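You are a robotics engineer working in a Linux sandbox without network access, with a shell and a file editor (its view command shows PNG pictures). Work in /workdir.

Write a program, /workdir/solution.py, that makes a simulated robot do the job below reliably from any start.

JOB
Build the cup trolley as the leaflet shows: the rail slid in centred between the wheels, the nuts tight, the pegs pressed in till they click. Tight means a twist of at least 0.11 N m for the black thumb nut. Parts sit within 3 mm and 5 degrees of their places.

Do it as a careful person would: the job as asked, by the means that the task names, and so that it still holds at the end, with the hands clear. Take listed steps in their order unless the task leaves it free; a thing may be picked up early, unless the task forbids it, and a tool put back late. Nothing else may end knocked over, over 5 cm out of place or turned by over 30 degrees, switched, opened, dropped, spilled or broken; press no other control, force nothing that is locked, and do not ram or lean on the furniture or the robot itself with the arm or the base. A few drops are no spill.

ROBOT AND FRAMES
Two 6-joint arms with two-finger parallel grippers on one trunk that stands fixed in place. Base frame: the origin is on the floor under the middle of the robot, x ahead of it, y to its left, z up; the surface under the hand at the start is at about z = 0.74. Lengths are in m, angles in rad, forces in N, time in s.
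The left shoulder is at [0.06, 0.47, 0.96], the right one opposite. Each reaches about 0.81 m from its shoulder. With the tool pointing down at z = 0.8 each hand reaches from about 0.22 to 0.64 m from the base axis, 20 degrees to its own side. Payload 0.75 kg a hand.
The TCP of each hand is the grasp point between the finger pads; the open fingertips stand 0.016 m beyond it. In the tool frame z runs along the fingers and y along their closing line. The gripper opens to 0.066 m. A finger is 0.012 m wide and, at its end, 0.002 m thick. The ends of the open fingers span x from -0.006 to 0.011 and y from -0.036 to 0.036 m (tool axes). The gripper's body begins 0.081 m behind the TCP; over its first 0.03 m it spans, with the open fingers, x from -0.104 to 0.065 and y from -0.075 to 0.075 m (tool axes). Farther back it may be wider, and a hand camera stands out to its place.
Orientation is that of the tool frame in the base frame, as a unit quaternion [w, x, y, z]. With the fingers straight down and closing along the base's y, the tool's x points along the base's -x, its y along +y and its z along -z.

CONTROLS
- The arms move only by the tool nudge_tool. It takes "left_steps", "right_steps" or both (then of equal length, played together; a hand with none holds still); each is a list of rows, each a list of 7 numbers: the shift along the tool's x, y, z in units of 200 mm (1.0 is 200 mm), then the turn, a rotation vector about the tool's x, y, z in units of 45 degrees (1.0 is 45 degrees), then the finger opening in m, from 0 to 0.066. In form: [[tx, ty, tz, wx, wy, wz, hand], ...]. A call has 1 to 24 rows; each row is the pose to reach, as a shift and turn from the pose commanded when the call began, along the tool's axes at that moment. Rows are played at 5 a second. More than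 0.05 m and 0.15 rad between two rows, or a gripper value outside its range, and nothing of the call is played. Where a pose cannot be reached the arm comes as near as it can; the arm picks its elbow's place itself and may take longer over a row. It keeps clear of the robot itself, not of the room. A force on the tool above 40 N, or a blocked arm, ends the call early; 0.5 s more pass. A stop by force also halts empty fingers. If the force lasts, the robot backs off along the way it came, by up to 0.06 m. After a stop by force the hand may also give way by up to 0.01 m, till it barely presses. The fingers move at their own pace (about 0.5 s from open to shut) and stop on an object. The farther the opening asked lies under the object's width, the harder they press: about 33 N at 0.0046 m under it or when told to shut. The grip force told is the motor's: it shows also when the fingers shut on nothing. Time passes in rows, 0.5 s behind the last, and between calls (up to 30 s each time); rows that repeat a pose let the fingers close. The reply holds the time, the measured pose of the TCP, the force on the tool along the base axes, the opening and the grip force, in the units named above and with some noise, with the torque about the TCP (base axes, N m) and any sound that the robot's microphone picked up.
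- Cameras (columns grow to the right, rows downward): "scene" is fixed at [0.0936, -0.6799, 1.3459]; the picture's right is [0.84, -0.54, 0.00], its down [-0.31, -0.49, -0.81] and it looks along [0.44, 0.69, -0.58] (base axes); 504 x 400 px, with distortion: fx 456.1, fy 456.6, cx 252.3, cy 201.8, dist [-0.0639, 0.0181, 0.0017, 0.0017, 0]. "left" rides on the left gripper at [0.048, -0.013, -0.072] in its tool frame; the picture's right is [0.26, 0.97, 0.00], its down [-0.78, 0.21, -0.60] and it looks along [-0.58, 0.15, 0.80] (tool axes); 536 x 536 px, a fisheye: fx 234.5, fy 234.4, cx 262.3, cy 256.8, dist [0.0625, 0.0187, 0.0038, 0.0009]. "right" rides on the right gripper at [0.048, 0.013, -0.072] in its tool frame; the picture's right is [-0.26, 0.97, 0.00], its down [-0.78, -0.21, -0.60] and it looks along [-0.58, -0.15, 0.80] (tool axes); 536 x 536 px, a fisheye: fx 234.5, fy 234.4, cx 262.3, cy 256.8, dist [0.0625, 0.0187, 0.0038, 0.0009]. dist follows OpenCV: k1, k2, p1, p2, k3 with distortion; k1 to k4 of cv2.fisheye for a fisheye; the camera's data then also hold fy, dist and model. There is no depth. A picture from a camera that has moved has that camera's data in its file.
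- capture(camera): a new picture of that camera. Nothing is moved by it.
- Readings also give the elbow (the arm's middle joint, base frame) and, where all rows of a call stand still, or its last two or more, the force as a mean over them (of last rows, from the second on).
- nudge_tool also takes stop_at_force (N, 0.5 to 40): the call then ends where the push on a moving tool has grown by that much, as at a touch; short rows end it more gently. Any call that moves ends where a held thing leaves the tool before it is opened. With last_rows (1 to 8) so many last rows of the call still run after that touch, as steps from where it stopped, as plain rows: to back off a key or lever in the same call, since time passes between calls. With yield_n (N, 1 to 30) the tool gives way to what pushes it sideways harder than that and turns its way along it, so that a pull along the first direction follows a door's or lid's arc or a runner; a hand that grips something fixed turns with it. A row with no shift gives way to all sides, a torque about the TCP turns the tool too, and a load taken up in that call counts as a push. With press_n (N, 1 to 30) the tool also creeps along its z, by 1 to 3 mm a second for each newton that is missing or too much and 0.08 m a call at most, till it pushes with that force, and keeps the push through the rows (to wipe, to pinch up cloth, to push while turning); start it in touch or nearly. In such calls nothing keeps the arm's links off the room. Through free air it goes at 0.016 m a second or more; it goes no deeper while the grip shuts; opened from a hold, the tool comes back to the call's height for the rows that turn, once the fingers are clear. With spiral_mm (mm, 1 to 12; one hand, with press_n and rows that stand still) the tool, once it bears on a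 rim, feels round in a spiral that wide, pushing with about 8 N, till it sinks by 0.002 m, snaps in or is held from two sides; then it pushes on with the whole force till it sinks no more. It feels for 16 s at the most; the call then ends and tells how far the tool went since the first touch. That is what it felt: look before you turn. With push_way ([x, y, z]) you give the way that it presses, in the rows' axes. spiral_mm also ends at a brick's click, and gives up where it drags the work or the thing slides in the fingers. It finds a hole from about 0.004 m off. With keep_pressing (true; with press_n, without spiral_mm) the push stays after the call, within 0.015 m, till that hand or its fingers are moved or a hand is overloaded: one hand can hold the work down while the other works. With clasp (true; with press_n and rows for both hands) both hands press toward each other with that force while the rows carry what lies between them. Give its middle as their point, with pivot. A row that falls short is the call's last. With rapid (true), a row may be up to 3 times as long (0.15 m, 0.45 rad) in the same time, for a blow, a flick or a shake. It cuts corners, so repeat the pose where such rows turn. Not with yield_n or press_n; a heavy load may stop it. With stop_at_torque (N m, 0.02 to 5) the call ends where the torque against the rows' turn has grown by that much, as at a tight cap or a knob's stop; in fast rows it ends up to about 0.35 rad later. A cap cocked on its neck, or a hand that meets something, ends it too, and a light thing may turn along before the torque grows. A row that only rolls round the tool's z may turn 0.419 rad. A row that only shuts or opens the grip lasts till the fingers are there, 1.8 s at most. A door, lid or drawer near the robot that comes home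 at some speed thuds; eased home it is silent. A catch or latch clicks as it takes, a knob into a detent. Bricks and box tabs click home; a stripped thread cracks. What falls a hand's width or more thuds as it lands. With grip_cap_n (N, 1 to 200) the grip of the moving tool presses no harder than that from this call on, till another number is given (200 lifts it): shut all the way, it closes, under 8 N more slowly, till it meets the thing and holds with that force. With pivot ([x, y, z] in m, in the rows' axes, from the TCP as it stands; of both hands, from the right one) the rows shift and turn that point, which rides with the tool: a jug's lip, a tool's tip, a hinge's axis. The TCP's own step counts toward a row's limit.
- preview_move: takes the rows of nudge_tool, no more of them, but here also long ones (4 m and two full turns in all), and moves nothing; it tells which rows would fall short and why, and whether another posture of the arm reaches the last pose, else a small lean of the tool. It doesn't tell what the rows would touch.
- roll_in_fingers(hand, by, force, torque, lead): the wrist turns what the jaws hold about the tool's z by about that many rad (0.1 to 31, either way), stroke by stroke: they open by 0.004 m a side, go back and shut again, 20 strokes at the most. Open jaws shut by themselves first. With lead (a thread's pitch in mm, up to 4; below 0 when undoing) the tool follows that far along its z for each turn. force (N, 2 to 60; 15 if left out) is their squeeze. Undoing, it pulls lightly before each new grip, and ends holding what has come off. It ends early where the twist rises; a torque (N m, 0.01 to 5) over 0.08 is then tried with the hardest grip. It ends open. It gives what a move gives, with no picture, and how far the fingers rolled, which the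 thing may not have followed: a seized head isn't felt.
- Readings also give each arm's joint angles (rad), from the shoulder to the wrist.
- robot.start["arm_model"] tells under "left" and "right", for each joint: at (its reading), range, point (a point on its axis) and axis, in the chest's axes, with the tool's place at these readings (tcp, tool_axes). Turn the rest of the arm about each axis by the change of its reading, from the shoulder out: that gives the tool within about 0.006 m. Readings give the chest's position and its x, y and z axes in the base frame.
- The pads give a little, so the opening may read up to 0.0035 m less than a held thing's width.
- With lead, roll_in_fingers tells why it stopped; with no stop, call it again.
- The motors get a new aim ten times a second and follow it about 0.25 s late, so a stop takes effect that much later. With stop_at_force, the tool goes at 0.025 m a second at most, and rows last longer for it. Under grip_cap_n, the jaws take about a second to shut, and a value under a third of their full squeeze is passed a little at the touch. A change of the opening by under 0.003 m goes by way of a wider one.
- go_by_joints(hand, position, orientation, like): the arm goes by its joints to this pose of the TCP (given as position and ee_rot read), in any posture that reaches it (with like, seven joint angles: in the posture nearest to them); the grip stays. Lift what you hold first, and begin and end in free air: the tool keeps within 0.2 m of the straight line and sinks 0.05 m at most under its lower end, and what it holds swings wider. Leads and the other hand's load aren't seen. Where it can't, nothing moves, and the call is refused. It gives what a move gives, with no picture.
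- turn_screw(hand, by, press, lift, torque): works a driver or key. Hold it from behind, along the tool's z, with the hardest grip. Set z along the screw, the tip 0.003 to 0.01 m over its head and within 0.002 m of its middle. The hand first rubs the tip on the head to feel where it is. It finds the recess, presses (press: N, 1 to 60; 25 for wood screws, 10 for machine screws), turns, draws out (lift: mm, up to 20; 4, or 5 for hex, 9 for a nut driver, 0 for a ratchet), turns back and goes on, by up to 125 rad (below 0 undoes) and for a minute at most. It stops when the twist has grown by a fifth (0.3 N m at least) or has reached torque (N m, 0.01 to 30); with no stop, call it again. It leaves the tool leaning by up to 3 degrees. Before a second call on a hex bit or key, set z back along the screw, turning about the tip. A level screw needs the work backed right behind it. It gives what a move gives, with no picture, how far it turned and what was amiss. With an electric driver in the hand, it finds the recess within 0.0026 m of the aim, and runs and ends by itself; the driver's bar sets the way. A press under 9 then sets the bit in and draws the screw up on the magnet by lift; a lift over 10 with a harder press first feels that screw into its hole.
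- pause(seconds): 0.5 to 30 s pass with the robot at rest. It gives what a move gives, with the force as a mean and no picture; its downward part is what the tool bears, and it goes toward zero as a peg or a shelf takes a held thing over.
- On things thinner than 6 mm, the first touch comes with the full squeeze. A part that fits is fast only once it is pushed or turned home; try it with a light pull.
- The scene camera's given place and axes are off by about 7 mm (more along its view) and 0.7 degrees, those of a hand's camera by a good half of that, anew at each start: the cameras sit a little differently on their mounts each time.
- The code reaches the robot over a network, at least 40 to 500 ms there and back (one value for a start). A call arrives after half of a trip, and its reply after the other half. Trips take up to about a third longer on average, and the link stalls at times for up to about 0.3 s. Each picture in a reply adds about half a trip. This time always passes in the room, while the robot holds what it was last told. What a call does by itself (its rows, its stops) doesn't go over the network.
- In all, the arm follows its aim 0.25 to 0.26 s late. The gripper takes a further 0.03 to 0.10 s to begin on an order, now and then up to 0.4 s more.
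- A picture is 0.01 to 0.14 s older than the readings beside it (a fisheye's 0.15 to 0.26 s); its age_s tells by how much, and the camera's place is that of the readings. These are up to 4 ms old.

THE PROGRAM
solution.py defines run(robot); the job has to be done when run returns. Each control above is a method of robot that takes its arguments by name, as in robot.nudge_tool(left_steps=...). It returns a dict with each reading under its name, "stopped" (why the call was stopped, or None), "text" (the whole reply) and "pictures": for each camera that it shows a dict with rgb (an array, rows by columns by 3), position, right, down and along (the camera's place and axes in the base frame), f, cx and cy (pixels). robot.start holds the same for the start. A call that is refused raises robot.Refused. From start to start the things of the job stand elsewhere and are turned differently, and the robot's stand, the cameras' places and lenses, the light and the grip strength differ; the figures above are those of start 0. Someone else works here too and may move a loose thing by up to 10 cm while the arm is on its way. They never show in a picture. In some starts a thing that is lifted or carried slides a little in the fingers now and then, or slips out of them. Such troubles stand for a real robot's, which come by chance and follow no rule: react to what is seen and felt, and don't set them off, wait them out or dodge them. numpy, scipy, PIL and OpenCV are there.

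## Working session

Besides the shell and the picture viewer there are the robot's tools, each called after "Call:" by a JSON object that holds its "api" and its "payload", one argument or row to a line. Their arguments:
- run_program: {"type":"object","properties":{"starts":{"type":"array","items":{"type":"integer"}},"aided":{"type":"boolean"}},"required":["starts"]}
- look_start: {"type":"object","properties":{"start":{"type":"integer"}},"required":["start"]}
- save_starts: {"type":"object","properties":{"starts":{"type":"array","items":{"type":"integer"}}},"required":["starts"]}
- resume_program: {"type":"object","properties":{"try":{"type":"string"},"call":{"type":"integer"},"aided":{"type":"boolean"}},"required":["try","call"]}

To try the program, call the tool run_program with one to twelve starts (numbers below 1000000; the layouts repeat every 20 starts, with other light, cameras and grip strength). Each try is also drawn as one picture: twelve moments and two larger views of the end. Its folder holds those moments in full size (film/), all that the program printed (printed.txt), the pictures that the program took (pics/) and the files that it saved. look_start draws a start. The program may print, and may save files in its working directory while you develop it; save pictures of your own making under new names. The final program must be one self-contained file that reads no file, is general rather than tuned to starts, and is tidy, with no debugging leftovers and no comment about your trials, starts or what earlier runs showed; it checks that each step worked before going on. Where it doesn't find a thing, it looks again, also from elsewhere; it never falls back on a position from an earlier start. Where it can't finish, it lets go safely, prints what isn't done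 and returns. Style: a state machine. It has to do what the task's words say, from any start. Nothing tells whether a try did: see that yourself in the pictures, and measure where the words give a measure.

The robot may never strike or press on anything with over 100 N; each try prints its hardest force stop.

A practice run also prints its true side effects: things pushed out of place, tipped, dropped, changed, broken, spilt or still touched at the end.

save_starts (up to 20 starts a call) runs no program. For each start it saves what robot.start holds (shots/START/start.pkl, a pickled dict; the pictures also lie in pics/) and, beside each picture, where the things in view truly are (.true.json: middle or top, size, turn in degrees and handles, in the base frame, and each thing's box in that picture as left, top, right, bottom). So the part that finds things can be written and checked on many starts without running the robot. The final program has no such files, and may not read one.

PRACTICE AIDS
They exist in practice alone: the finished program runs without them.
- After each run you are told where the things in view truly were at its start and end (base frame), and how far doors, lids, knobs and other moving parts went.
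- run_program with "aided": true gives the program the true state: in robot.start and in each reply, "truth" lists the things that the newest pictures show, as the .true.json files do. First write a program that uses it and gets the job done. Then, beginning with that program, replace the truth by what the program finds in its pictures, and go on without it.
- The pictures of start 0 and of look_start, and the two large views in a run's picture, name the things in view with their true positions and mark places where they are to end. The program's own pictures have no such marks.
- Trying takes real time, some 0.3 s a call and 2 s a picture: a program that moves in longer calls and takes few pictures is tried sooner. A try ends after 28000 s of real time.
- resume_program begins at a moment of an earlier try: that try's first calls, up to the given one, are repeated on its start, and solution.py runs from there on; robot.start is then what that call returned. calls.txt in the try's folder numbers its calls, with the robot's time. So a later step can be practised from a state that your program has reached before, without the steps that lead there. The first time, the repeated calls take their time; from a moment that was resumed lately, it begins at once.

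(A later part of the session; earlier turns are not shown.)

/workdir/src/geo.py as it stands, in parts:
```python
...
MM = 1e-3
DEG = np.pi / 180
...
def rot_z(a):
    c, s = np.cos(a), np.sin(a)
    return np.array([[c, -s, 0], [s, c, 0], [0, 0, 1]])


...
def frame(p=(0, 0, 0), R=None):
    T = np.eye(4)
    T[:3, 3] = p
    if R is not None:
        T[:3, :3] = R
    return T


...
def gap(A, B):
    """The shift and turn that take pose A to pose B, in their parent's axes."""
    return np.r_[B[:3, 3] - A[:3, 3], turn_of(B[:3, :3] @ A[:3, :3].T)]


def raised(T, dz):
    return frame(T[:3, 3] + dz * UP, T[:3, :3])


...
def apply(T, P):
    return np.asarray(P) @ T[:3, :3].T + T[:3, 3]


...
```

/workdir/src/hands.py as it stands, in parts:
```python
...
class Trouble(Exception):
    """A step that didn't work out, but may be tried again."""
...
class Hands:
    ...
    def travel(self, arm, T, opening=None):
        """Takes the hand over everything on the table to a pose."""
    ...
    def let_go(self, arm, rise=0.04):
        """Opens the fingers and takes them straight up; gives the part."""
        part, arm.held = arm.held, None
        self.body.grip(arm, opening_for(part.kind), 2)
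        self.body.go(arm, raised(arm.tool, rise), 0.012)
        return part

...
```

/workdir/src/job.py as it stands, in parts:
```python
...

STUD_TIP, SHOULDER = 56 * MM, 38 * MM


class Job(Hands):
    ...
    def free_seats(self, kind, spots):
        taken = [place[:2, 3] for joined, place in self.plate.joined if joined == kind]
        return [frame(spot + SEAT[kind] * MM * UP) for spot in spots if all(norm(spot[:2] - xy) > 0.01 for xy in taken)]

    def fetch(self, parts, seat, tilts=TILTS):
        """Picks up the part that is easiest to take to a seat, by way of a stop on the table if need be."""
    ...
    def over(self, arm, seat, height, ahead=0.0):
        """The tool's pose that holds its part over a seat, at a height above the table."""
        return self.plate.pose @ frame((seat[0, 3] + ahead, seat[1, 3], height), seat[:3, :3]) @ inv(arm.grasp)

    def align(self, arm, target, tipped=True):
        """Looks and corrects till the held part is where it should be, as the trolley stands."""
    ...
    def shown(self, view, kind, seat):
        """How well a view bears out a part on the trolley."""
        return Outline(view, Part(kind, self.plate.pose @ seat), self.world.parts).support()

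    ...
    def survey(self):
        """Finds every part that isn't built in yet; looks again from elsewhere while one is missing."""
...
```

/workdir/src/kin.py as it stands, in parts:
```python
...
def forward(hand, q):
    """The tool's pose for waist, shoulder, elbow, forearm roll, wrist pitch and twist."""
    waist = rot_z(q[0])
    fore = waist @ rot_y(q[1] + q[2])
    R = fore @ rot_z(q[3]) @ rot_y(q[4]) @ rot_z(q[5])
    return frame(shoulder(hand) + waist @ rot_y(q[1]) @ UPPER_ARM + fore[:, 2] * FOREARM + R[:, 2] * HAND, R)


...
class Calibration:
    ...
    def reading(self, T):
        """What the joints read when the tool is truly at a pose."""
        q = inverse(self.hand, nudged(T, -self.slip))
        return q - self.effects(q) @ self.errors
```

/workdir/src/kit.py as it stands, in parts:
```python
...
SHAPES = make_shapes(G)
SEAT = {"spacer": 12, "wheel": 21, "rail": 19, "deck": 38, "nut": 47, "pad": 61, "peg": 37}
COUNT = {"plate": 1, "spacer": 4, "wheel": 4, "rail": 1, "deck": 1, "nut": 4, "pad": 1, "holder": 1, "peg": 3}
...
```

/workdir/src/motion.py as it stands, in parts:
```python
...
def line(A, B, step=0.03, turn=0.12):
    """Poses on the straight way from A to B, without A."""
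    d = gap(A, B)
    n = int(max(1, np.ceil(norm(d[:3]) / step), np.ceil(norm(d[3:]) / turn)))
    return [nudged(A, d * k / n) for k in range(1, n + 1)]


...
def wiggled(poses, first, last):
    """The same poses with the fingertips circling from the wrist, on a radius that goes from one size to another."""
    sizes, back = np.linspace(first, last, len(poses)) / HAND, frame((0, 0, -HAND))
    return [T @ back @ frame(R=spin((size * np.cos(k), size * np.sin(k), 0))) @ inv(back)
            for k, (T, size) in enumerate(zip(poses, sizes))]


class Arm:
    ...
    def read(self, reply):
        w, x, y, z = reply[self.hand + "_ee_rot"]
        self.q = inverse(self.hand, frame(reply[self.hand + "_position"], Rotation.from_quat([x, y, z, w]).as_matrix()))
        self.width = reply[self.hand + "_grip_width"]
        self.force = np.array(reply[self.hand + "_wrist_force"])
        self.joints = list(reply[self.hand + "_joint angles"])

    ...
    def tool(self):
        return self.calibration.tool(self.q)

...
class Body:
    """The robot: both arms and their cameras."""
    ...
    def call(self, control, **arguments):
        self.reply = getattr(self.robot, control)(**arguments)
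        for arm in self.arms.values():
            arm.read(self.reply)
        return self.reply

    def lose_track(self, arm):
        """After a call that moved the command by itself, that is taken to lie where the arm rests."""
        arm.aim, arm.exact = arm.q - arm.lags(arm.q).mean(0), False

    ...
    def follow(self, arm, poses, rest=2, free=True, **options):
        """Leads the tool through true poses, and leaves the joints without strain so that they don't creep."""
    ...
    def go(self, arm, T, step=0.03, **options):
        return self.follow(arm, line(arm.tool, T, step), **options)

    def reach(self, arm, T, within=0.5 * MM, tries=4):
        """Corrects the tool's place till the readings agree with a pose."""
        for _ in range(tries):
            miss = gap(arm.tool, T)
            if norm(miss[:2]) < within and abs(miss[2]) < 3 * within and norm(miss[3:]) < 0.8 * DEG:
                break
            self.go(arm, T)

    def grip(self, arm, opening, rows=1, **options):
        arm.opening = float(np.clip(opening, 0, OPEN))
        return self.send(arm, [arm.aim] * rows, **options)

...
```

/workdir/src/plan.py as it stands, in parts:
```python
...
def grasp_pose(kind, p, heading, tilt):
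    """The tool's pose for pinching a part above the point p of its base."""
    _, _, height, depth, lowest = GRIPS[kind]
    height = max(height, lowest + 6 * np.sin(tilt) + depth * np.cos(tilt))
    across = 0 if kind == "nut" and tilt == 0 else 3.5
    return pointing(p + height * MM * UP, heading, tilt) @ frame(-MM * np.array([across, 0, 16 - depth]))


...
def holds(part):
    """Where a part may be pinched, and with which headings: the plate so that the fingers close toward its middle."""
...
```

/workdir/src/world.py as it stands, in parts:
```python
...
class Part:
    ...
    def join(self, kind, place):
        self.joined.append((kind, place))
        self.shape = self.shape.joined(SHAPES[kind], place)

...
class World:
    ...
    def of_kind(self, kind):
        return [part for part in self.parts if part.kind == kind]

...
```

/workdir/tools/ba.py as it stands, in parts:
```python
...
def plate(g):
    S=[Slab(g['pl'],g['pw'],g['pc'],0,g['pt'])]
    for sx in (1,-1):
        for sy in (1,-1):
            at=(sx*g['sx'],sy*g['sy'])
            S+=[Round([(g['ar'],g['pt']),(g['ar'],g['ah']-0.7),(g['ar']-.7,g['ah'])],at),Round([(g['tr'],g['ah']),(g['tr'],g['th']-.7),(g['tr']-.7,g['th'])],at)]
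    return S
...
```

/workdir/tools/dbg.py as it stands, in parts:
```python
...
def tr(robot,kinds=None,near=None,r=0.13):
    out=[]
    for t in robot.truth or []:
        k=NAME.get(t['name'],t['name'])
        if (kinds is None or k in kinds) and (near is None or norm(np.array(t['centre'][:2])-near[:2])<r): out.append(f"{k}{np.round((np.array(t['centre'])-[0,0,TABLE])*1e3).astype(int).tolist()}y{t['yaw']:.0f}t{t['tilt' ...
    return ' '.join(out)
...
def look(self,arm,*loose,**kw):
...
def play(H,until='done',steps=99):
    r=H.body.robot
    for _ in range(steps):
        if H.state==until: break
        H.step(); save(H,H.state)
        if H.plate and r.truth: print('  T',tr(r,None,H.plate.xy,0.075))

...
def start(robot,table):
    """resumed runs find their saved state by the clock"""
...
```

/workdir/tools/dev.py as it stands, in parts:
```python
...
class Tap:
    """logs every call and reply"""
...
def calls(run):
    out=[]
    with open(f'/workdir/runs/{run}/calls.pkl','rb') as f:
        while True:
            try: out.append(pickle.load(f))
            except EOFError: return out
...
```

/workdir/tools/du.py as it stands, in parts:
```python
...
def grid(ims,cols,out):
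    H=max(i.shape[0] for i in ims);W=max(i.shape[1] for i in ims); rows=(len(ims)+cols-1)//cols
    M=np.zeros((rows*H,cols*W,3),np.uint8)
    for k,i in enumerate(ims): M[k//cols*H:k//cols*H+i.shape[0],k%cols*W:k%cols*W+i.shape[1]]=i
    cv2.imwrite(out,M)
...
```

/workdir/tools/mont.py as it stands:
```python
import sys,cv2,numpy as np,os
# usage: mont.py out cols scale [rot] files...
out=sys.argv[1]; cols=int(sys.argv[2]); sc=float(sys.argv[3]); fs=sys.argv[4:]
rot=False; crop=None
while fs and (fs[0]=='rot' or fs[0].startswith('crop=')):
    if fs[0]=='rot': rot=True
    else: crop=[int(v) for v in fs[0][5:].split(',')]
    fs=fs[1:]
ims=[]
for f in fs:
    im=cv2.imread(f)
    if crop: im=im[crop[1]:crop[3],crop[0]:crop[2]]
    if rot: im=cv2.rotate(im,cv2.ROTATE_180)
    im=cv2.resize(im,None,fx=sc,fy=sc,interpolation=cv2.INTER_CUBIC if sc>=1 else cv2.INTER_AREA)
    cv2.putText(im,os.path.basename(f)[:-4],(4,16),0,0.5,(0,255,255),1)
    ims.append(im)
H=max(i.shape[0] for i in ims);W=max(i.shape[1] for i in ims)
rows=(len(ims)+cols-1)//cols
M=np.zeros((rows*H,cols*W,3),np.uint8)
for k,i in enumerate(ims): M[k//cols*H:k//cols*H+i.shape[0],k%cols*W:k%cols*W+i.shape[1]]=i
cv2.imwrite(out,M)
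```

```bash
cd /workdir; python3 - <<'E'
s=open('src/motion.py').read()
s=s.replace('''    def grip(self, arm, opening''','''    def roll(self, arm, angle, step=0.4, **options):
        """Turns the last joint alone to an angle."""
        turns = np.linspace(0, angle - arm.aim[5], int(abs(angle - arm.aim[5]) / step) + 2)[1:]
        rows = [[0, 0, 0, 0, 0, float(turn / (45 * DEG)), arm.opening] for turn in turns]
        self.call("nudge_tool", **{arm.hand + "_steps": rows}, **options)
        arm.aim = np.r_[arm.aim[:5], angle]
        if self.reply["stopped"]:
            self.lose_track(arm)

    def grip(self, arm, opening''')
open('src/motion.py','w').write(s)
s=open('src/kit.py').read()
s=s.replace('"nut": 47, "pad": 61, "peg": 37','"nut": 50, "pad": 61, "peg": 37')
open('src/kit.py','w').write(s)
E
cat > solution.py <<'E'
import sys; sys.path.insert(0,'/workdir/tools')
from dbg import *
def run(robot):
    robot=Tap(robot); H=start(robot,[('018_start9',101)]); B=H.body; plate=H.plate; arm=H.arms[H.hand]; seat=H.seat
    nut=arm.held; arm.held=None; height=55*MM
    def at(q5):
        p=apply(plate.pose,(seat[0,3],seat[1,3],height)); T=grasp_pose('nut',p,0,0)
        return T@frame(R=rot_z(q5-arm.calibration.reading(T)[5]))
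    for k in range(9):
        B.grip(arm,0.028); B.roll(arm,-2.8)
        v=H.look(arm,plate)
        sup,height=max((H.shown(v,'nut',frame((seat[0,3],seat[1,3],z))),z) for z in np.arange(48,58,0.25)*MM)
        print(k,f'sup {sup:.2f} h {height*1e3:.2f} off',gap(arm.tool,at(-2.8))[:3]/MM,tr(robot,['nut','plate'],plate.xy,0.075))
        B.reach(arm,at(-2.8),0.5*MM); B.grip(arm,0); s=''; tight=False
        for a in np.linspace(-2.8,2.8,8)[1:]:
            B.roll(arm,a); r=B.reply; m=np.array(r['left_moment'])@arm.tool[:3,2]; s+=f' {m:.2f}/{(arm.aim[5]-arm.q[5])*1e3:.0f}'
            extra={k:v for k,v in r.items() if not k.startswith(('left','right','chest','truth','pictures','text','clock','stopped'))}
            if extra: s+=str(extra)
        print(s,f'w{arm.width*1e3:.1f}')
E
```

```text
(no output)
```

Call:
{"api": "resume_program", "payload": {
  "try": "018_start9",
  "call": 101,
  "aided": true
}}

```text
start 9: the program ran to its end; ended at 346 s after 117 calls; force stops 0; side effects: none; picture: runs/019_start9/film.png
truly, at the start (base frame, m): black axle plate middle [0.443, -0.059, 0.768], turned 171.0 degrees; aluminium spacer middle [0.416, -0.321, 0.744], turned 73.0 degrees; white rail wheel middle [0.383, -0.221, 0.748], turned -68.0 degrees; aluminium spacer middle [0.275, -0.112, 0.744], turned 45.0 degrees; white rail wheel middle [0.452, -0.148, 0.748], turned -87.0 degrees; aluminium spacer middle [0.408, -0.367, 0.744], turned -99.0 degrees; white rail wheel middle [0.454, -0.213, 0.748], turned -62.0 degrees; aluminium spacer middle [0.564, -0.294, 0.744], turned -67.0 degrees; white rail wheel middle [0.585, -0.199, 0.748], turned -94.0 degrees; slotted aluminium rail middle [0.288, -0.26, 0.75], turned -88.0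 degrees; blue trolley deck middle [0.523, 0.141, 0.752], turned -90.0 degrees; cork cup pad middle [0.258, -0.017, 0.748], turned -119.0 degrees; black thumb nut middle [0.395, 0.297, 0.747], turned -99.0 degrees; black thumb nut middle [0.284, 0.081, 0.747], turned -73.0 degrees; black thumb nut middle [0.328, 0.038, 0.747], turned -77.0 degrees; black thumb nut middle [0.328, 0.109, 0.747], turned -141.0 degrees
truly, at the end (base frame, m): black axle plate middle [0.377, 0.025, 0.768], turned -111.0 degrees; aluminium spacer middle [0.416, -0.321, 0.744], turned 73.0 degrees; white rail wheel middle [0.383, -0.221, 0.748], turned -68.0 degrees; aluminium spacer middle [0.275, -0.112, 0.744], turned 45.0 degrees; white rail wheel middle [0.452, -0.148, 0.748], turned -87.0 degrees; aluminium spacer middle [0.408, -0.367, 0.744], turned -99.0 degrees; white rail wheel middle [0.454, -0.213, 0.748], turned -62.0 degrees; aluminium spacer middle [0.564, -0.294, 0.744], turned -67.0 degrees; white rail wheel middle [0.585, -0.199, 0.748], turned -94.0 degrees; slotted aluminium rail middle [0.288, -0.26, 0.75], turned -88.0 degrees; blue trolley deck middle [0.377, 0.025, 0.79], turned -111.0 degrees; cork cup pad middle [0.258, -0.017, 0.748], turned -119.0 degrees; black thumb nut middle [0.424, 0.203, 0.747], turned -131.0 degrees; black thumb nut middle [0.284, 0.081, 0.747], turned -73.0 degrees; black thumb nut middle [0.256, 0.142, 0.747], turned -78.0 degrees; black thumb nut middle [0.328, 0.109, 0.747], turned -141.0 degrees
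resume (1.299999999999983, '018_start9', 101)
 L104 l plate 0.84 [ 2.1 -2.2  1.9]
0 sup 0.10 h 53.50 off [ 4.3 -1.4  0.2] plate[377,25,28]y-111t0
 -0.00/7 0.00/3 0.02/11 -0.00/9 0.03/11 -0.02/14 0.00/5 w0.2
 L119 l plate 0.82 [-0.7 -0.3 -0.1]
1 sup 0.08 h 57.75 off [-0.8  0.5  2.7] plate[377,25,28]y-111t0
 0.03/9 -0.02/8 -0.03/13 0.04/10 0.02/15 0.04/11 0.03/8 w0.1
 L134 l plate 0.83 [1.2 0.4 0.4]
2 sup 0.08 h 54.75 off [-0.4 -1.1 -4.2] plate[377,25,28]y-111t0
 -0.01/-2 -0.01/7 -0.01/11 -0.02/5 0.06/6 0.00/7 0.02/8 w0.0
 L147 l plate 0.83 [-1.4 -0.7 -0.5]
3 sup 0.08 h 53.50 off [ 0.1  0.  -2.9] plate[377,25,28]y-111t0
 -0.01/8 0.04/4 0.03/6 0.04/6 0.01/7 -0.02/9 0.00/6 w0.2
 L159 l plate 0.82 [-1.8  1.6 -3.3]
4 sup 0.09 h 57.75 off [-0.1 -0.   2.4] plate[377,25,28]y-111t0
 0.01/6 -0.03/6 0.05/4 -0.00/11 -0.01/6 0.05/5 -0.01/11 w0.1
 L171 l plate 0.83 [-0.1 -0.1 -0. ]
5 sup 0.08 h 54.75 off [ 0.4  0.4 -4.6] plate[377,25,28]y-111t0
 -0.03/10 0.02/5 -0.01/9 0.03/6 0.03/8 -0.01/-1 0.01/10 w0.0
 L184 l plate 0.84 [ 1.  -1.4  3. ]
6 sup 0.09 h 57.50 off [-0.2 -0.3  1.6] plate[377,25,28]y-111t0
 -0.01/8 -0.01/6 -0.04/7 -0.07/12 -0.01/11 -0.01/2 0.01/8 w0.2
 L199 l plate 0.82 [2.  0.7 0.6]
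7 sup 0.09 h 57.75 off [ 0.3  0.1 -0.7] plate[377,25,28]y-111t0
 -0.02/5 -0.02/4 -0.04/9 -0.00/11 -0.02/13 0.00/6 0.04/13 w0.1
 L210 l plate 0.83 [-1.1 -0.4 -0.4]
8 sup 0.08 h 57.75 off [ 0.   0.1 -1.4] plate[377,25,28]y-111t0
 -0.01/6 -0.05/6 -0.00/2 0.01/5 -0.03/-5 -0.01/2 -0.03/2 w0.2
```

```bash
cd /workdir; python3 - <<'E'
s=open('src/motion.py').read()
s=s.replace('''step=0.4, **options):
        """Turns the last''','''step=0.4, rest=2, **options):
        """Turns the last''')
s=s.replace('''arm.opening] for turn in turns]
        self.call("nudge_tool", **{arm.hand + "_steps": rows}, **options)''','''arm.opening] for turn in turns]
        self.call("nudge_tool", **{arm.hand + "_steps": rows + rows[-1:] * rest}, **options)''')
open('src/motion.py','w').write(s)
E
cat > solution.py <<'E'
import sys; sys.path.insert(0,'/workdir/tools')
from dbg import *
def run(robot):
    robot=Tap(robot); H=start(robot,[('018_start9',101)]); B=H.body; plate=H.plate; arm=H.arms[H.hand]; seat=H.seat
    arm.held=None; B.grip(arm,0.03); B.go(arm,raised(arm.tool,0.05)); H.survey(); plate=H.plate
    arm,seat=H.fetch(H.world.of_kind('nut'),seat,TILTS[:1])
    def ov(h,q5): return H.over(arm,seat@frame(R=rot_z(arm.calibration.reading(H.over(arm,seat,h))[5]-q5)),h)
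    H.travel(arm,ov(STUD_TIP+12*MM,-2.4)); H.align(arm,lambda:ov(STUD_TIP+3*MM,-2.7))
    B.follow(arm,[ov(STUD_TIP+MM*(3-8*min(1,k/6)),-2.7+k*0.13) for k in range(1,42)],free=False)
    arm.held=None; height=55*MM
    def at(q5):
        p=apply(plate.pose,(seat[0,3],seat[1,3],height)); T=grasp_pose('nut',p,0,0)
        return T@frame(R=rot_z(q5-arm.calibration.reading(T)[5]))
    for k in range(9):
        B.grip(arm,0.028); B.roll(arm,-2.8)
        v=H.look(arm,plate)
        sup,height=max((H.shown(v,'nut',frame((seat[0,3],seat[1,3],z))),z) for z in np.arange(48,58,0.25)*MM)
        print(k,f'sup {sup:.2f} h {height*1e3:.2f} off',gap(arm.tool,at(-2.8))[:3]/MM,tr(robot,['nut','plate'],plate.xy,0.075))
        B.reach(arm,at(-2.8),0.5*MM); B.grip(arm,0); s=''; tight=False
        for a in np.linspace(-2.8,2.8,8)[1:]:
            B.roll(arm,a,rest=1); r=B.reply; m=np.array(r['left_moment'])@arm.tool[:3,2]; s+=f' {m:.2f}/{(arm.aim[5]-arm.q[5])*1e3:.0f}'
            extra={k:v for k,v in r.items() if not k.startswith(('left','right','chest','truth','pictures','text','clock','stopped'))}
            if extra: s+=str(extra)
        print(s,f'w{arm.width*1e3:.1f}')
E
```

```text
(no output)
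```

Call:
{"api": "resume_program", "payload": {
  "try": "018_start9",
  "call": 101,
  "aided": true
}}

```text
start 9: the program ran to its end; ended at 449 s after 158 calls; force stops 0; side effects: none; picture: runs/020_start9/film.png
truly, at the start (base frame, m): black axle plate middle [0.443, -0.059, 0.768], turned 171.0 degrees; aluminium spacer middle [0.416, -0.321, 0.744], turned 73.0 degrees; white rail wheel middle [0.383, -0.221, 0.748], turned -68.0 degrees; aluminium spacer middle [0.275, -0.112, 0.744], turned 45.0 degrees; white rail wheel middle [0.452, -0.148, 0.748], turned -87.0 degrees; aluminium spacer middle [0.408, -0.367, 0.744], turned -99.0 degrees; white rail wheel middle [0.454, -0.213, 0.748], turned -62.0 degrees; aluminium spacer middle [0.564, -0.294, 0.744], turned -67.0 degrees; white rail wheel middle [0.585, -0.199, 0.748], turned -94.0 degrees; slotted aluminium rail middle [0.288, -0.26, 0.75], turned -88.0 degrees; blue trolley deck middle [0.523, 0.141, 0.752], turned -90.0 degrees; cork cup pad middle [0.258, -0.017, 0.748], turned -119.0 degrees; black thumb nut middle [0.395, 0.297, 0.747], turned -99.0 degrees; black thumb nut middle [0.284, 0.081, 0.747], turned -73.0 degrees; black thumb nut middle [0.328, 0.038, 0.747], turned -77.0 degrees; black thumb nut middle [0.328, 0.109, 0.747], turned -141.0 degrees
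truly, at the end (base frame, m): black axle plate middle [0.388, 0.058, 0.768], turned -131.0 degrees; aluminium spacer middle [0.416, -0.321, 0.744], turned 73.0 degrees; white rail wheel middle [0.383, -0.221, 0.748], turned -68.0 degrees; aluminium spacer middle [0.275, -0.112, 0.744], turned 45.0 degrees; white rail wheel middle [0.452, -0.148, 0.748], turned -87.0 degrees; aluminium spacer middle [0.408, -0.367, 0.744], turned -99.0 degrees; white rail wheel middle [0.454, -0.213, 0.748], turned -62.0 degrees; aluminium spacer middle [0.564, -0.294, 0.744], turned -67.0 degrees; white rail wheel middle [0.585, -0.199, 0.748], turned -94.0 degrees; slotted aluminium rail middle [0.288, -0.26, 0.75], turned -88.0 degrees; blue trolley deck middle [0.388, 0.057, 0.79], turned -131.0 degrees; cork cup pad middle [0.258, -0.017, 0.748], turned -119.0 degrees; black thumb nut middle [0.284, 0.081, 0.747], turned -73.0 degrees; black thumb nut middle [0.405, 0.117, 0.797], turned 21.0 degrees; black thumb nut middle [0.328, 0.109, 0.747], turned -141.0 degrees; yellow cup peg middle [0.338, 0.257, 0.774], turned -96.0 degrees
resume (1.299999999999983, '018_start9', 101)
 take nut [261.2 138.4] left cost 3.2 tilt 0 head 359
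 L124 l nut 1.00 [ 0.  -0.1 -0. ]
 L127 l nut 0.78 [ 0.6 -0.8  0. ]
 L131 l plate 0.87 [-0.4 -1.  -0.8] held 0.86 [ 0.3 -0.  -0.3 -0.  -0.   0. ] w18.7
 L136 l plate 0.80 [ 0.4  0.2 -0. ] held 0.75 [ 0.  0. -0. -0. -0.  0.] w18.7
 L142 l plate 0.80 [-0.2  0.1  0.2]
0 sup 0.81 h 55.50 off [-0.3  0.9  0. ] plate[377,25,28]y-111t0 nut[373,87,62]y143t0
 -0.03/8 -0.06/9 -0.04/7 -0.03/10 -0.02/1 0.01/6 -0.06/7 w18.8
 L157 l plate 0.81 [ 0.2  0.3 -0.1]
1 sup 0.83 h 54.75 off [ 0.4 -0.5 -1.6] plate[377,25,28]y-111t0 nut[373,87,61]y-177t0
 -0.04/8 -0.07/6 -0.04/5 -0.04/13 -0.02/3 -0.02/7 -0.00/4 w18.4
 L172 l plate 0.82 [-0.1  0.   0.1]
2 sup 0.78 h 54.00 off [-0.3 -0.4 -0.9] plate[377,25,28]y-111t0 nut[373,87,60]y-137t0
 -0.05/8 -0.06/11 -0.00/2 -0.00/2 0.01/4 -0.05/0 -0.05/-0 w18.7
 L183 l plate 0.79 [-0.3  0.5 -0.1]
3 sup 0.75 h 53.25 off [-0.8 -0.3 -2.2] plate[377,26,28]y-111t0 nut[373,88,59]y-98t0
 -0.05/6 0.01/5 -0.04/0 -0.06/0 -0.06/6 -0.04/3 0.01/3 w18.8
 L195 l plate 0.81 [-0.2  0.1  0.3]
4 sup 0.77 h 52.25 off [-0.8 -0.7 -1.9] plate[376,26,28]y-111t0 nut[372,88,58]y-58t0
 -0.01/-1 -0.03/4 -0.01/2 -0.06/2 -0.01/8 -0.03/6 -0.02/6 w18.3
 L207 l plate 0.80 [-0.5  0.1  0.1]
5 sup 0.75 h 51.00 off [-0.6 -0.6 -1.9] plate[376,26,28]y-111t0 nut[372,88,57]y-18t0
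 -0.07/9 -0.02/2 -0.02/1 -0.10/6 -0.03/6 -0.15/10 -0.28/15 w18.8
 L220 l plate 0.82 [ 0.   0.2 -0.2]
6 sup 0.87 h 50.50 off [-0.2  0.3 -2. ] plate[376,27,28]y-111t0 nut[372,88,57]y49t0
STOPPED 124 stopped in row 4 (left hand): the held thing left the tool; the commanded pose is now the measured one
 -0.02/-2 0.04/6 -0.04/1 -0.03/5 -0.00/3 -0.11/11 -0.01/3 w0.0
 L232 l plate 0.37 [  4.1  10.  -12.2]
7 sup 0.00 h 57.75 off [18.7 11.   5.3] plate[384,42,29]y-123t1 nut[392,103,57]y29t1
 -0.04/7 -0.08/7 -0.06/9 0.05/-1 -0.06/8 -0.04/8 -0.06/7 w0.0
 L247 l plate 0.00 [-6.3  4.2 -7.1]
8 sup 0.09 h 55.75 off [-2.9  0.6 -3.6] plate[388,58,28]y-131t0
 -0.06/8 -0.01/5 -0.02/4 -0.04/4 -0.02/5 -0.04/5 0.03/2 w0.0
```

```bash
cd /workdir
python3 - <<'E'
s=open('src/motion.py').read()
s=s.replace('''        self.force = np.array(reply[self.hand + "_wrist_force"])
''','''        self.twist = -np.dot(reply[self.hand + "_moment"], forward(self.hand, self.q)[:3, 2])
''')
open('src/motion.py','w').write(s)
s=open('src/job.py').read()
s=s.replace('''STUD_TIP, SHOULDER = 56 * MM, 38 * MM
''','''STUD_TIP, SHOULDER, BOSS_TOP = 56 * MM, 38 * MM, 62 * MM
STROKE, TIGHT = 2.8, 0.2
''')
s+='''
    def nuts(self):
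        """Sets a nut on the next stud with a first turn, and screws it down."""
        seats = self.free_seats("nut", STUDS)
        if not seats:
            return "pad"
        arm, seat = self.fetch(self.world.of_kind("nut"), seats[0], TILTS[:1])

        def at(height, twist):
            turn = arm.calibration.reading(self.over(arm, seat, height))[5] - twist
            return self.over(arm, seat @ frame(R=rot_z(turn)), height)

        self.travel(arm, at(STUD_TIP + 12 * MM, 0.3 - STROKE))
        self.align(arm, lambda: at(STUD_TIP + 3 * MM, 0.1 - STROKE))
        self.body.follow(arm, [at(STUD_TIP + MM * max(3 - 1.3 * k, -5), twist)
                               for k, twist in enumerate(np.arange(0.2 - STROKE, STROKE - 0.1, 0.13))], free=False)
        arm.held = None
        self.screw_down(arm, seat)
        self.plate.join("nut", seat)
        self.body.go(arm, raised(arm.tool, 0.04), 0.012)
        return "nuts"

    def screw_down(self, arm, seat):
        """Turns a nut stroke by stroke, near its seat in short steps, till the twist shows it tight."""
        body = self.body

        def at(height):
            T = grasp_pose("nut", apply(self.plate.pose, (seat[0, 3], seat[1, 3], height - MM)), 0, 0)
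            return T @ frame(R=rot_z(-STROKE - arm.calibration.reading(T)[5]))

        for _ in range(12):
            body.grip(arm, 0.029)
            body.roll(arm, -STROKE)
            view = self.look(arm, self.plate)
            support, height = max((self.shown(view, "nut", raised(seat, z)), seat[2, 3] + z) for z in np.arange(-1, 7, 0.5) * MM)
            print(f"   nut {support:.2f} {height / MM:.1f}", gap(arm.tool, at(height))[:3] / MM, end=" ")
            if support < 0.4:
                raise Trouble("the nut isn't on its stud")
            body.reach(arm, at(height), 0.5 * MM)
            body.grip(arm, 0)
            while arm.aim[5] < STROKE - 0.01 and self.holds(arm, "nut"):
                step = 2 * STROKE if height > seat[2, 3] + 2.4 * MM else 0.7 if arm.twist < 0.08 else 0.15
                body.roll(arm, min(STROKE, arm.aim[5] + step), rest=1)
                print(f"{arm.twist:.2f}", end=" ")
                if arm.twist > TIGHT - 0.03 and body.mean_twist(arm) > TIGHT and height < seat[2, 3] + 2.4 * MM:
                    body.grip(arm, 0.029, 2)
                    return
            print()
        raise Trouble("the nut doesn't get tight")

    def pad(self):
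        if not self.free_seats("pad", [np.zeros(3)]):
            return "pegs"
        body, plate = self.body, self.plate
        arm, seat = self.fetch(self.world.of_kind("pad"), frame(SEAT["pad"] * MM * UP))

        def at(height):
            return self.over(arm, seat, height)

        self.travel(arm, at(BOSS_TOP + 15 * MM))
        self.align(arm, lambda: at(BOSS_TOP + 5 * MM))
        body.follow(arm, wiggled(line(at(BOSS_TOP + 4 * MM), at(BOSS_TOP - 8 * MM), 0.6 * MM), 0, 1.5 * MM), free=False)
        print("   in", gap(at(BOSS_TOP - 8 * MM), arm.tool)[:3] / MM)
        body.go(arm, at(44 * MM), 0.002, free=False)
        print("   down", gap(at(44 * MM), arm.tool)[:3] / MM)
        self.look(arm, plate)
        self.let_go(arm)
        view = self.look(arm, plate)
        support, height = max((self.shown(view, "pad", frame(z * UP)), z) for z in np.arange(45, 66, 0.5) * MM)
        print("   pad", support, height / MM)
        plate.join("pad", frame(height * UP))
        return "pegs"

    def pegs(self):
        body, plate = self.body, self.plate
        seats = self.free_seats("peg", PEG_HOLES @ dict(plate.joined)["deck"][:3, :3].T)
        if not seats:
            return "done"
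        arm, seat = self.fetch(self.world.of_kind("peg"), seats[0])

        def at(height):
            return self.over(arm, seat, height)

        self.travel(arm, at(60 * MM))
        self.align(arm, lambda: at(46 * MM))
        body.follow(arm, wiggled(line(at(45 * MM), at(34 * MM), 0.6 * MM), 0, 1.5 * MM), free=False)
        print("   in", gap(at(34 * MM), arm.tool)[:3] / MM)
        for z in (28, 20, 12):
            body.go(arm, at(z * MM), 0.002, free=False)
            print("   down", gap(at(0), arm.tool)[:3] / MM, body.reply["left_wrist_force"], [l for l in body.reply["text"].split("\\n") if not l.startswith(("left", "right", "chest", "clock"))])
        self.look(arm, plate)
        body.go(arm, arm.tool, free=False)
        self.let_go(arm)
        view = self.look(arm, plate)
        support, height = max((self.shown(view, "peg", frame((seat[0, 3], seat[1, 3], z))), z) for z in np.arange(30, 46, 0.5) * MM)
        print("   peg", support, height / MM)
        plate.join("peg", frame((seat[0, 3], seat[1, 3], height)))
        return "pegs"
'''
open('src/job.py','w').write(s)
s=open('src/motion.py').read()
s=s.replace('''    def grip(self, arm, opening''','''    def mean_twist(self, arm):
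        """The twist that the tool bears, from several readings."""
        twists = []
        for _ in range(4):
            self.call("pause", seconds=0.5)
            twists.append(arm.twist)
        print(np.round(twists, 2).tolist(), end=" ")
        return np.mean(twists)

    def grip(self, arm, opening''')
open('src/motion.py','w').write(s)
E
cat > solution.py <<'E'
import sys; sys.path.insert(0,'/workdir/tools')
from dbg import *
def run(robot):
    robot=Tap(robot); H=start(robot,[('018_start9',101)]); B=H.body; plate=H.plate; arm=H.arms[H.hand]; seat=H.seat
    arm.held=None; B.grip(arm,0.03); B.go(arm,raised(arm.tool,0.05)); H.survey(); H.state='nuts'
    play(H,'pad',1); H.state='pad'; play(H,'done',3)
E
```

```text
(no output)
```

Call:
{"api": "resume_program", "payload": {
  "try": "018_start9",
  "call": 101,
  "aided": true
}}

```text
start 9: the program ran to its end; ended at 420 s after 118 calls; force stops 0; side effects: none; picture: runs/021_start9/film.png
truly, at the start (base frame, m): black axle plate middle [0.443, -0.059, 0.768], turned 171.0 degrees; aluminium spacer middle [0.416, -0.321, 0.744], turned 73.0 degrees; white rail wheel middle [0.383, -0.221, 0.748], turned -68.0 degrees; aluminium spacer middle [0.275, -0.112, 0.744], turned 45.0 degrees; white rail wheel middle [0.452, -0.148, 0.748], turned -87.0 degrees; aluminium spacer middle [0.408, -0.367, 0.744], turned -99.0 degrees; white rail wheel middle [0.454, -0.213, 0.748], turned -62.0 degrees; aluminium spacer middle [0.564, -0.294, 0.744], turned -67.0 degrees; white rail wheel middle [0.585, -0.199, 0.748], turned -94.0 degrees; slotted aluminium rail middle [0.288, -0.26, 0.75], turned -88.0 degrees; blue trolley deck middle [0.523, 0.141, 0.752], turned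 -90.0 degrees; cork cup pad middle [0.258, -0.017, 0.748], turned -119.0 degrees; black thumb nut middle [0.395, 0.297, 0.747], turned -99.0 degrees; black thumb nut middle [0.284, 0.081, 0.747], turned -73.0 degrees; black thumb nut middle [0.328, 0.038, 0.747], turned -77.0 degrees; black thumb nut middle [0.328, 0.109, 0.747], turned -141.0 degrees
truly, at the end (base frame, m): black axle plate middle [0.377, 0.026, 0.768], turned -111.0 degrees; aluminium spacer middle [0.416, -0.321, 0.744], turned 73.0 degrees; white rail wheel middle [0.383, -0.221, 0.748], turned -68.0 degrees; aluminium spacer middle [0.275, -0.112, 0.744], turned 45.0 degrees; white rail wheel middle [0.452, -0.148, 0.748], turned -87.0 degrees; aluminium spacer middle [0.408, -0.367, 0.744], turned -99.0 degrees; white rail wheel middle [0.454, -0.213, 0.748], turned -62.0 degrees; aluminium spacer middle [0.564, -0.294, 0.744], turned -67.0 degrees; white rail wheel middle [0.585, -0.199, 0.748], turned -94.0 degrees; slotted aluminium rail middle [0.288, -0.26, 0.75], turned -88.0 degrees; blue trolley deck middle [0.377, 0.026, 0.79], turned -111.0 degrees; cork cup pad middle [0.378, 0.025, 0.799], turned -144.0 degrees; black thumb nut middle [0.424, 0.203, 0.747], turned -131.0 degrees; black thumb nut middle [0.284, 0.081, 0.747], turned -73.0 degrees; black thumb nut middle [0.373, 0.087, 0.802], turned 146.0 degrees; black thumb nut middle [0.328, 0.109, 0.747], turned -141.0 degrees
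 L127 l nut 0.76 [-0.5 -1.8  0. ]
 L131 l plate 0.85 [ 0.1 -1.5 -1. ] held 0.89 [ 0.5 -0.1 -0.6 -0.  -0.   0. ] w18.6
 L135 l plate 0.81 [-0.1  0.3 -0. ] held 0.72 [ 0.   0.1 -0.2 -0.  -0.  -0. ] w18.6
 L141 l plate 0.76 [-0.   0.4 -0.1]
   nut 0.31 54.5 [0.2 1.3 0.3] nuts: the nut isn't on its stud
== 141 recover t 284
  T plate[377,25,28]y-111t0 deck[377,25,50]y-111t0 nut[374,87,62]y146t0
 take pad [260.6 -20.4] left cost 0.4 tilt 0 head 398
 L144 l pad 0.82 [-0.  -0.5  0.2]
 L147 l pad 0.88 [-0.5 -0.6  0.2]
 L150 l plate 0.83 [-1.1  0.4  0.7] held 0.99 [ 0.2  0.2 -0.3 -0.  -0.   0. ] w55.0
 L155 l plate 0.81 [0.1 0.  0. ] held 0.97 [ 0. -0. -0. -0.  0. -0.] w55.0
   in [-1.3  1.8 -1.8]
   down [ 0.3 -0.4  5.2]
 L162 l plate 0.81 [ 0.2  0.2 -0.1] held 0.89 [ 0.2  0.  -0.6 -0.   0.   0. ] w55.0
 L165 l plate 0.77 [-0.   0.1  0. ]
   pad 0.6354912572315876 51.5
== 165 pegs t 324
  T plate[377,26,28]y-111t0 deck[377,25,50]y-111t0 pad[378,25,59]y-144t0 nut[373,87,62]y146t0
 take peg [346.6 253.9] left cost 1.7 tilt 10 head 337
 L167 l peg 0.84 [-2.9 -2.6  0.1]
 L170 l peg 0.95 [ 1.1 -0.8  0. ]
 L173 l plate 0.72 [ 0.1 -0.1  0.1] held 0.79 [ 1.4 -0.3 -1.6  0.1  0.  -0. ] w10.7
 L178 l plate 0.69 [ 0.1  0.1 -0.1] held 0.85 [ 1.8 -0.5 -2.1  0.   0.  -0. ] w10.7
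 L181 l plate 0.69 [0.2 0.7 0.4] held 0.71 [ 0.5 -0.6 -0.1  0.   0.  -0. ] w10.7
   in [ 4.6 -2.7 10.1]
   down [ 5.4 -3.3 43.8] [5.5, -7.0, 10.7] []
   down [ 7.6 -4.6 42.6] [-0.4, 3.5, 10.0] []
   down [ 9.9 -6.1 41.5] [4.6, -4.0, 12.9] []
 L190 l plate 0.63 [-0.1  0.3 -0.2] held 0.77 [12.2 -0.  -6.8  0.9 20.9  0. ] w10.8
 L194 l plate 0.75 [ 0.1 -0.6  0.1]
   peg 0.11279223988179579 44.5
== 194 pegs t 375
  T plate[377,26,28]y-111t0 deck[377,26,50]y-111t0 pad[378,25,59]y-144t0 nut[373,87,62]y146t0
 take peg [339.9 189.1] left cost 1.3 tilt 0 head 330
 L196 l peg 0.52 [-1.9 -1.   3.6]
 L200 l peg 0.89 [ 0.4 -0.4  0. ]
 L203 l plate 0.72 [-0.  -0.4 -0.1] held 0.94 [ 2.4 -0.9 -2.9  0.   0.  -0. ] w10.6
 L206 l plate 0.73 [ 0.1 -0.2  0.1] held 0.92 [ 0.7 -0.3 -1.2  0.   0.  -0. ] w10.6
   in [ 1.8 -5.   8.1]
   down [ 2.3 -6.1 40.7] [1.4, -4.2, 5.3] []
   down [ 3.3 -8.4 39.2] [6.6, -14.5, 11.9] []
   down [  4.1 -10.   37.7] [-4.7, 5.5, 11.3] []
 L215 l plate 0.66 [ 0.1  0.7 -0.6] held 0.90 [17.9  0.6 -2.5 -0.3 23.7  0. ] w10.6
 L219 l plate 0.68 [-0.3 -0.2  0.3]
   peg 0.2135616510652718 34.5
== 219 pegs t 420
  T plate[377,26,28]y-111t0 deck[377,26,50]y-111t0 pad[378,25,59]y-144t0 nut[373,87,62]y146t0
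```

```bash
cd /workdir; python3 tools/mont.py v/a.png 4 0.8 crop=200,200,700,700 runs/021_start9/o_{141,162,165,167,170,173,178,181,190,194,203,215}.png
```

```text
(no output)
```

View /workdir/v/a.png

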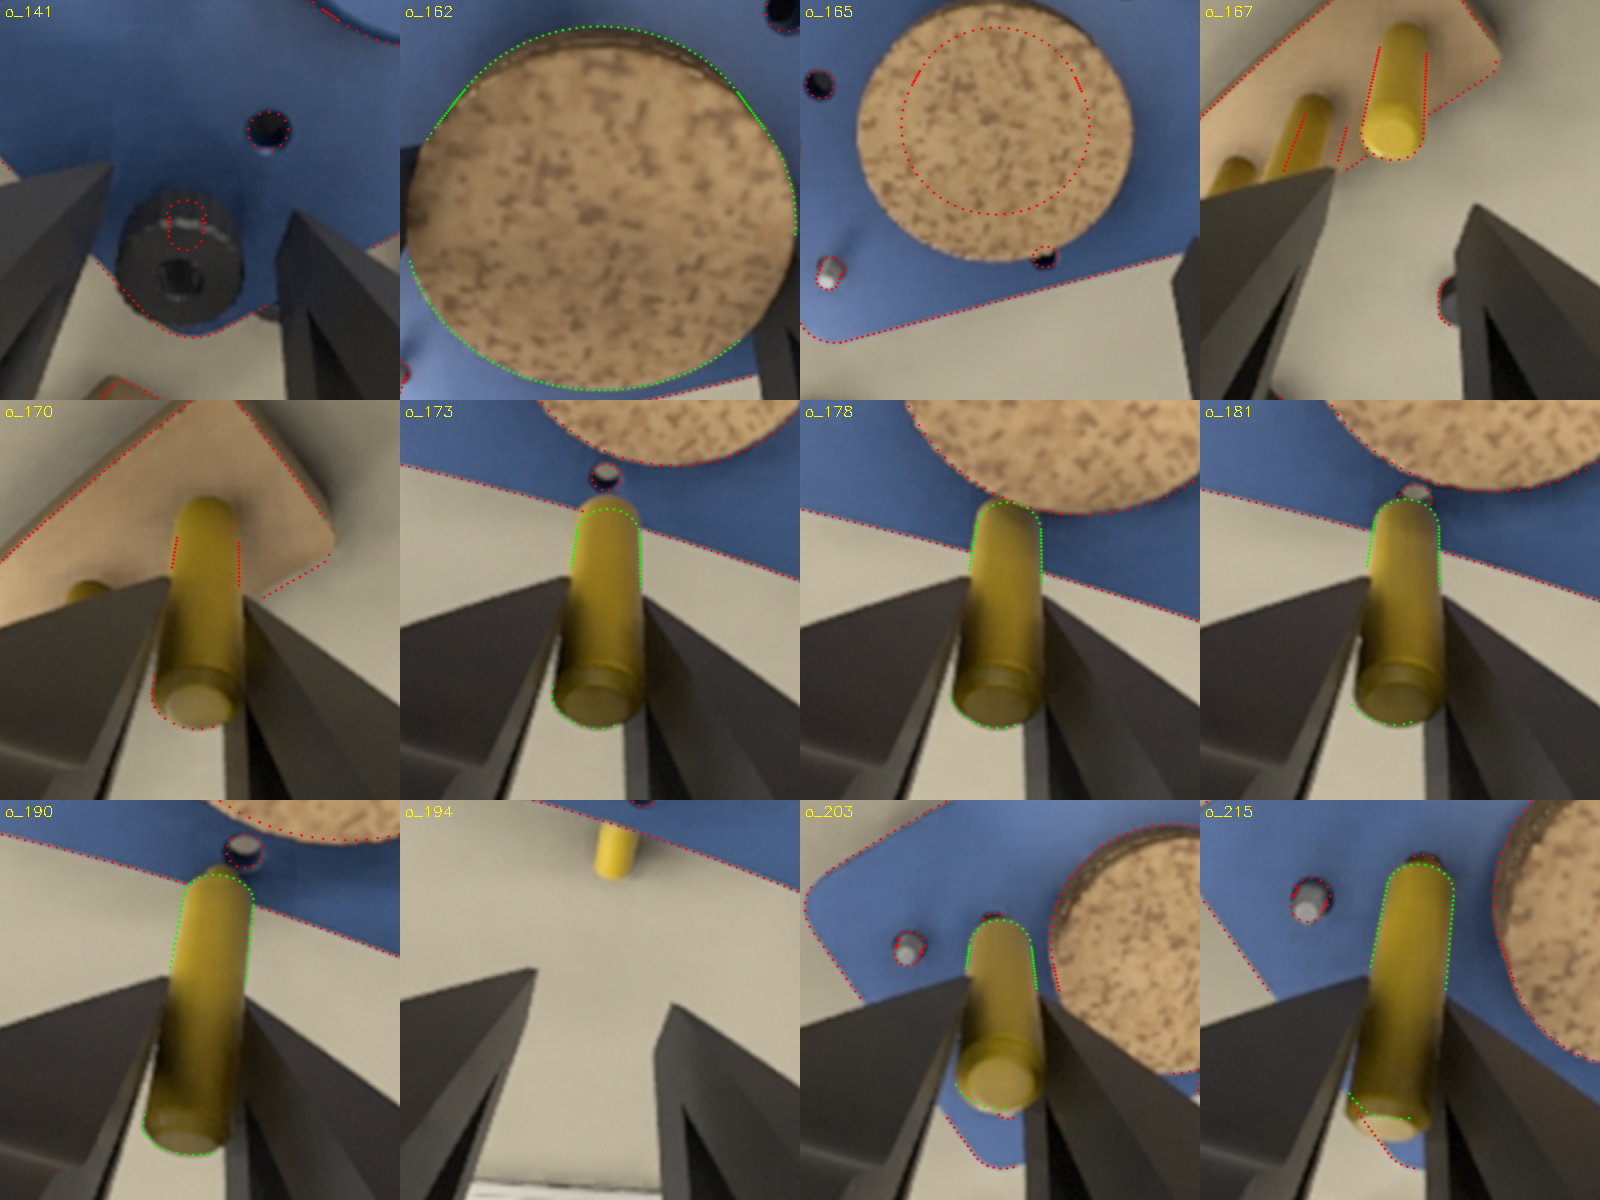

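```bash
cd /workdir; python3 - <<'E'
import sys; sys.path.insert(0,'/workdir/tools')
from dbg import *
C=calls('021_start9')
ims=[]
for n,c in enumerate(C):
    if c[0]=='capture':
        T=[t for t in c[2]['truth'] if 'peg' in t['name'] and 'yellow' in t['name']]
        if n+101>160: print(n+101,[(t['centre'],t['tilt'],t['size'],t.get('box')) for t in T][:3])
        if n+101 in (167,194,196,219): ims.append(np.asarray(c[2]['pictures']['left']['rgb'],np.uint8)[...,::-1])
grid([cv2.resize(i,None,fx=1.4,fy=1.4,interpolation=cv2.INTER_CUBIC) for i in ims],2,'v/a.png')
E
```

```text
162 []
165 []
167 []
170 []
173 []
178 []
181 []
190 []
194 []
196 []
200 []
203 []
206 []
215 []
219 []
```

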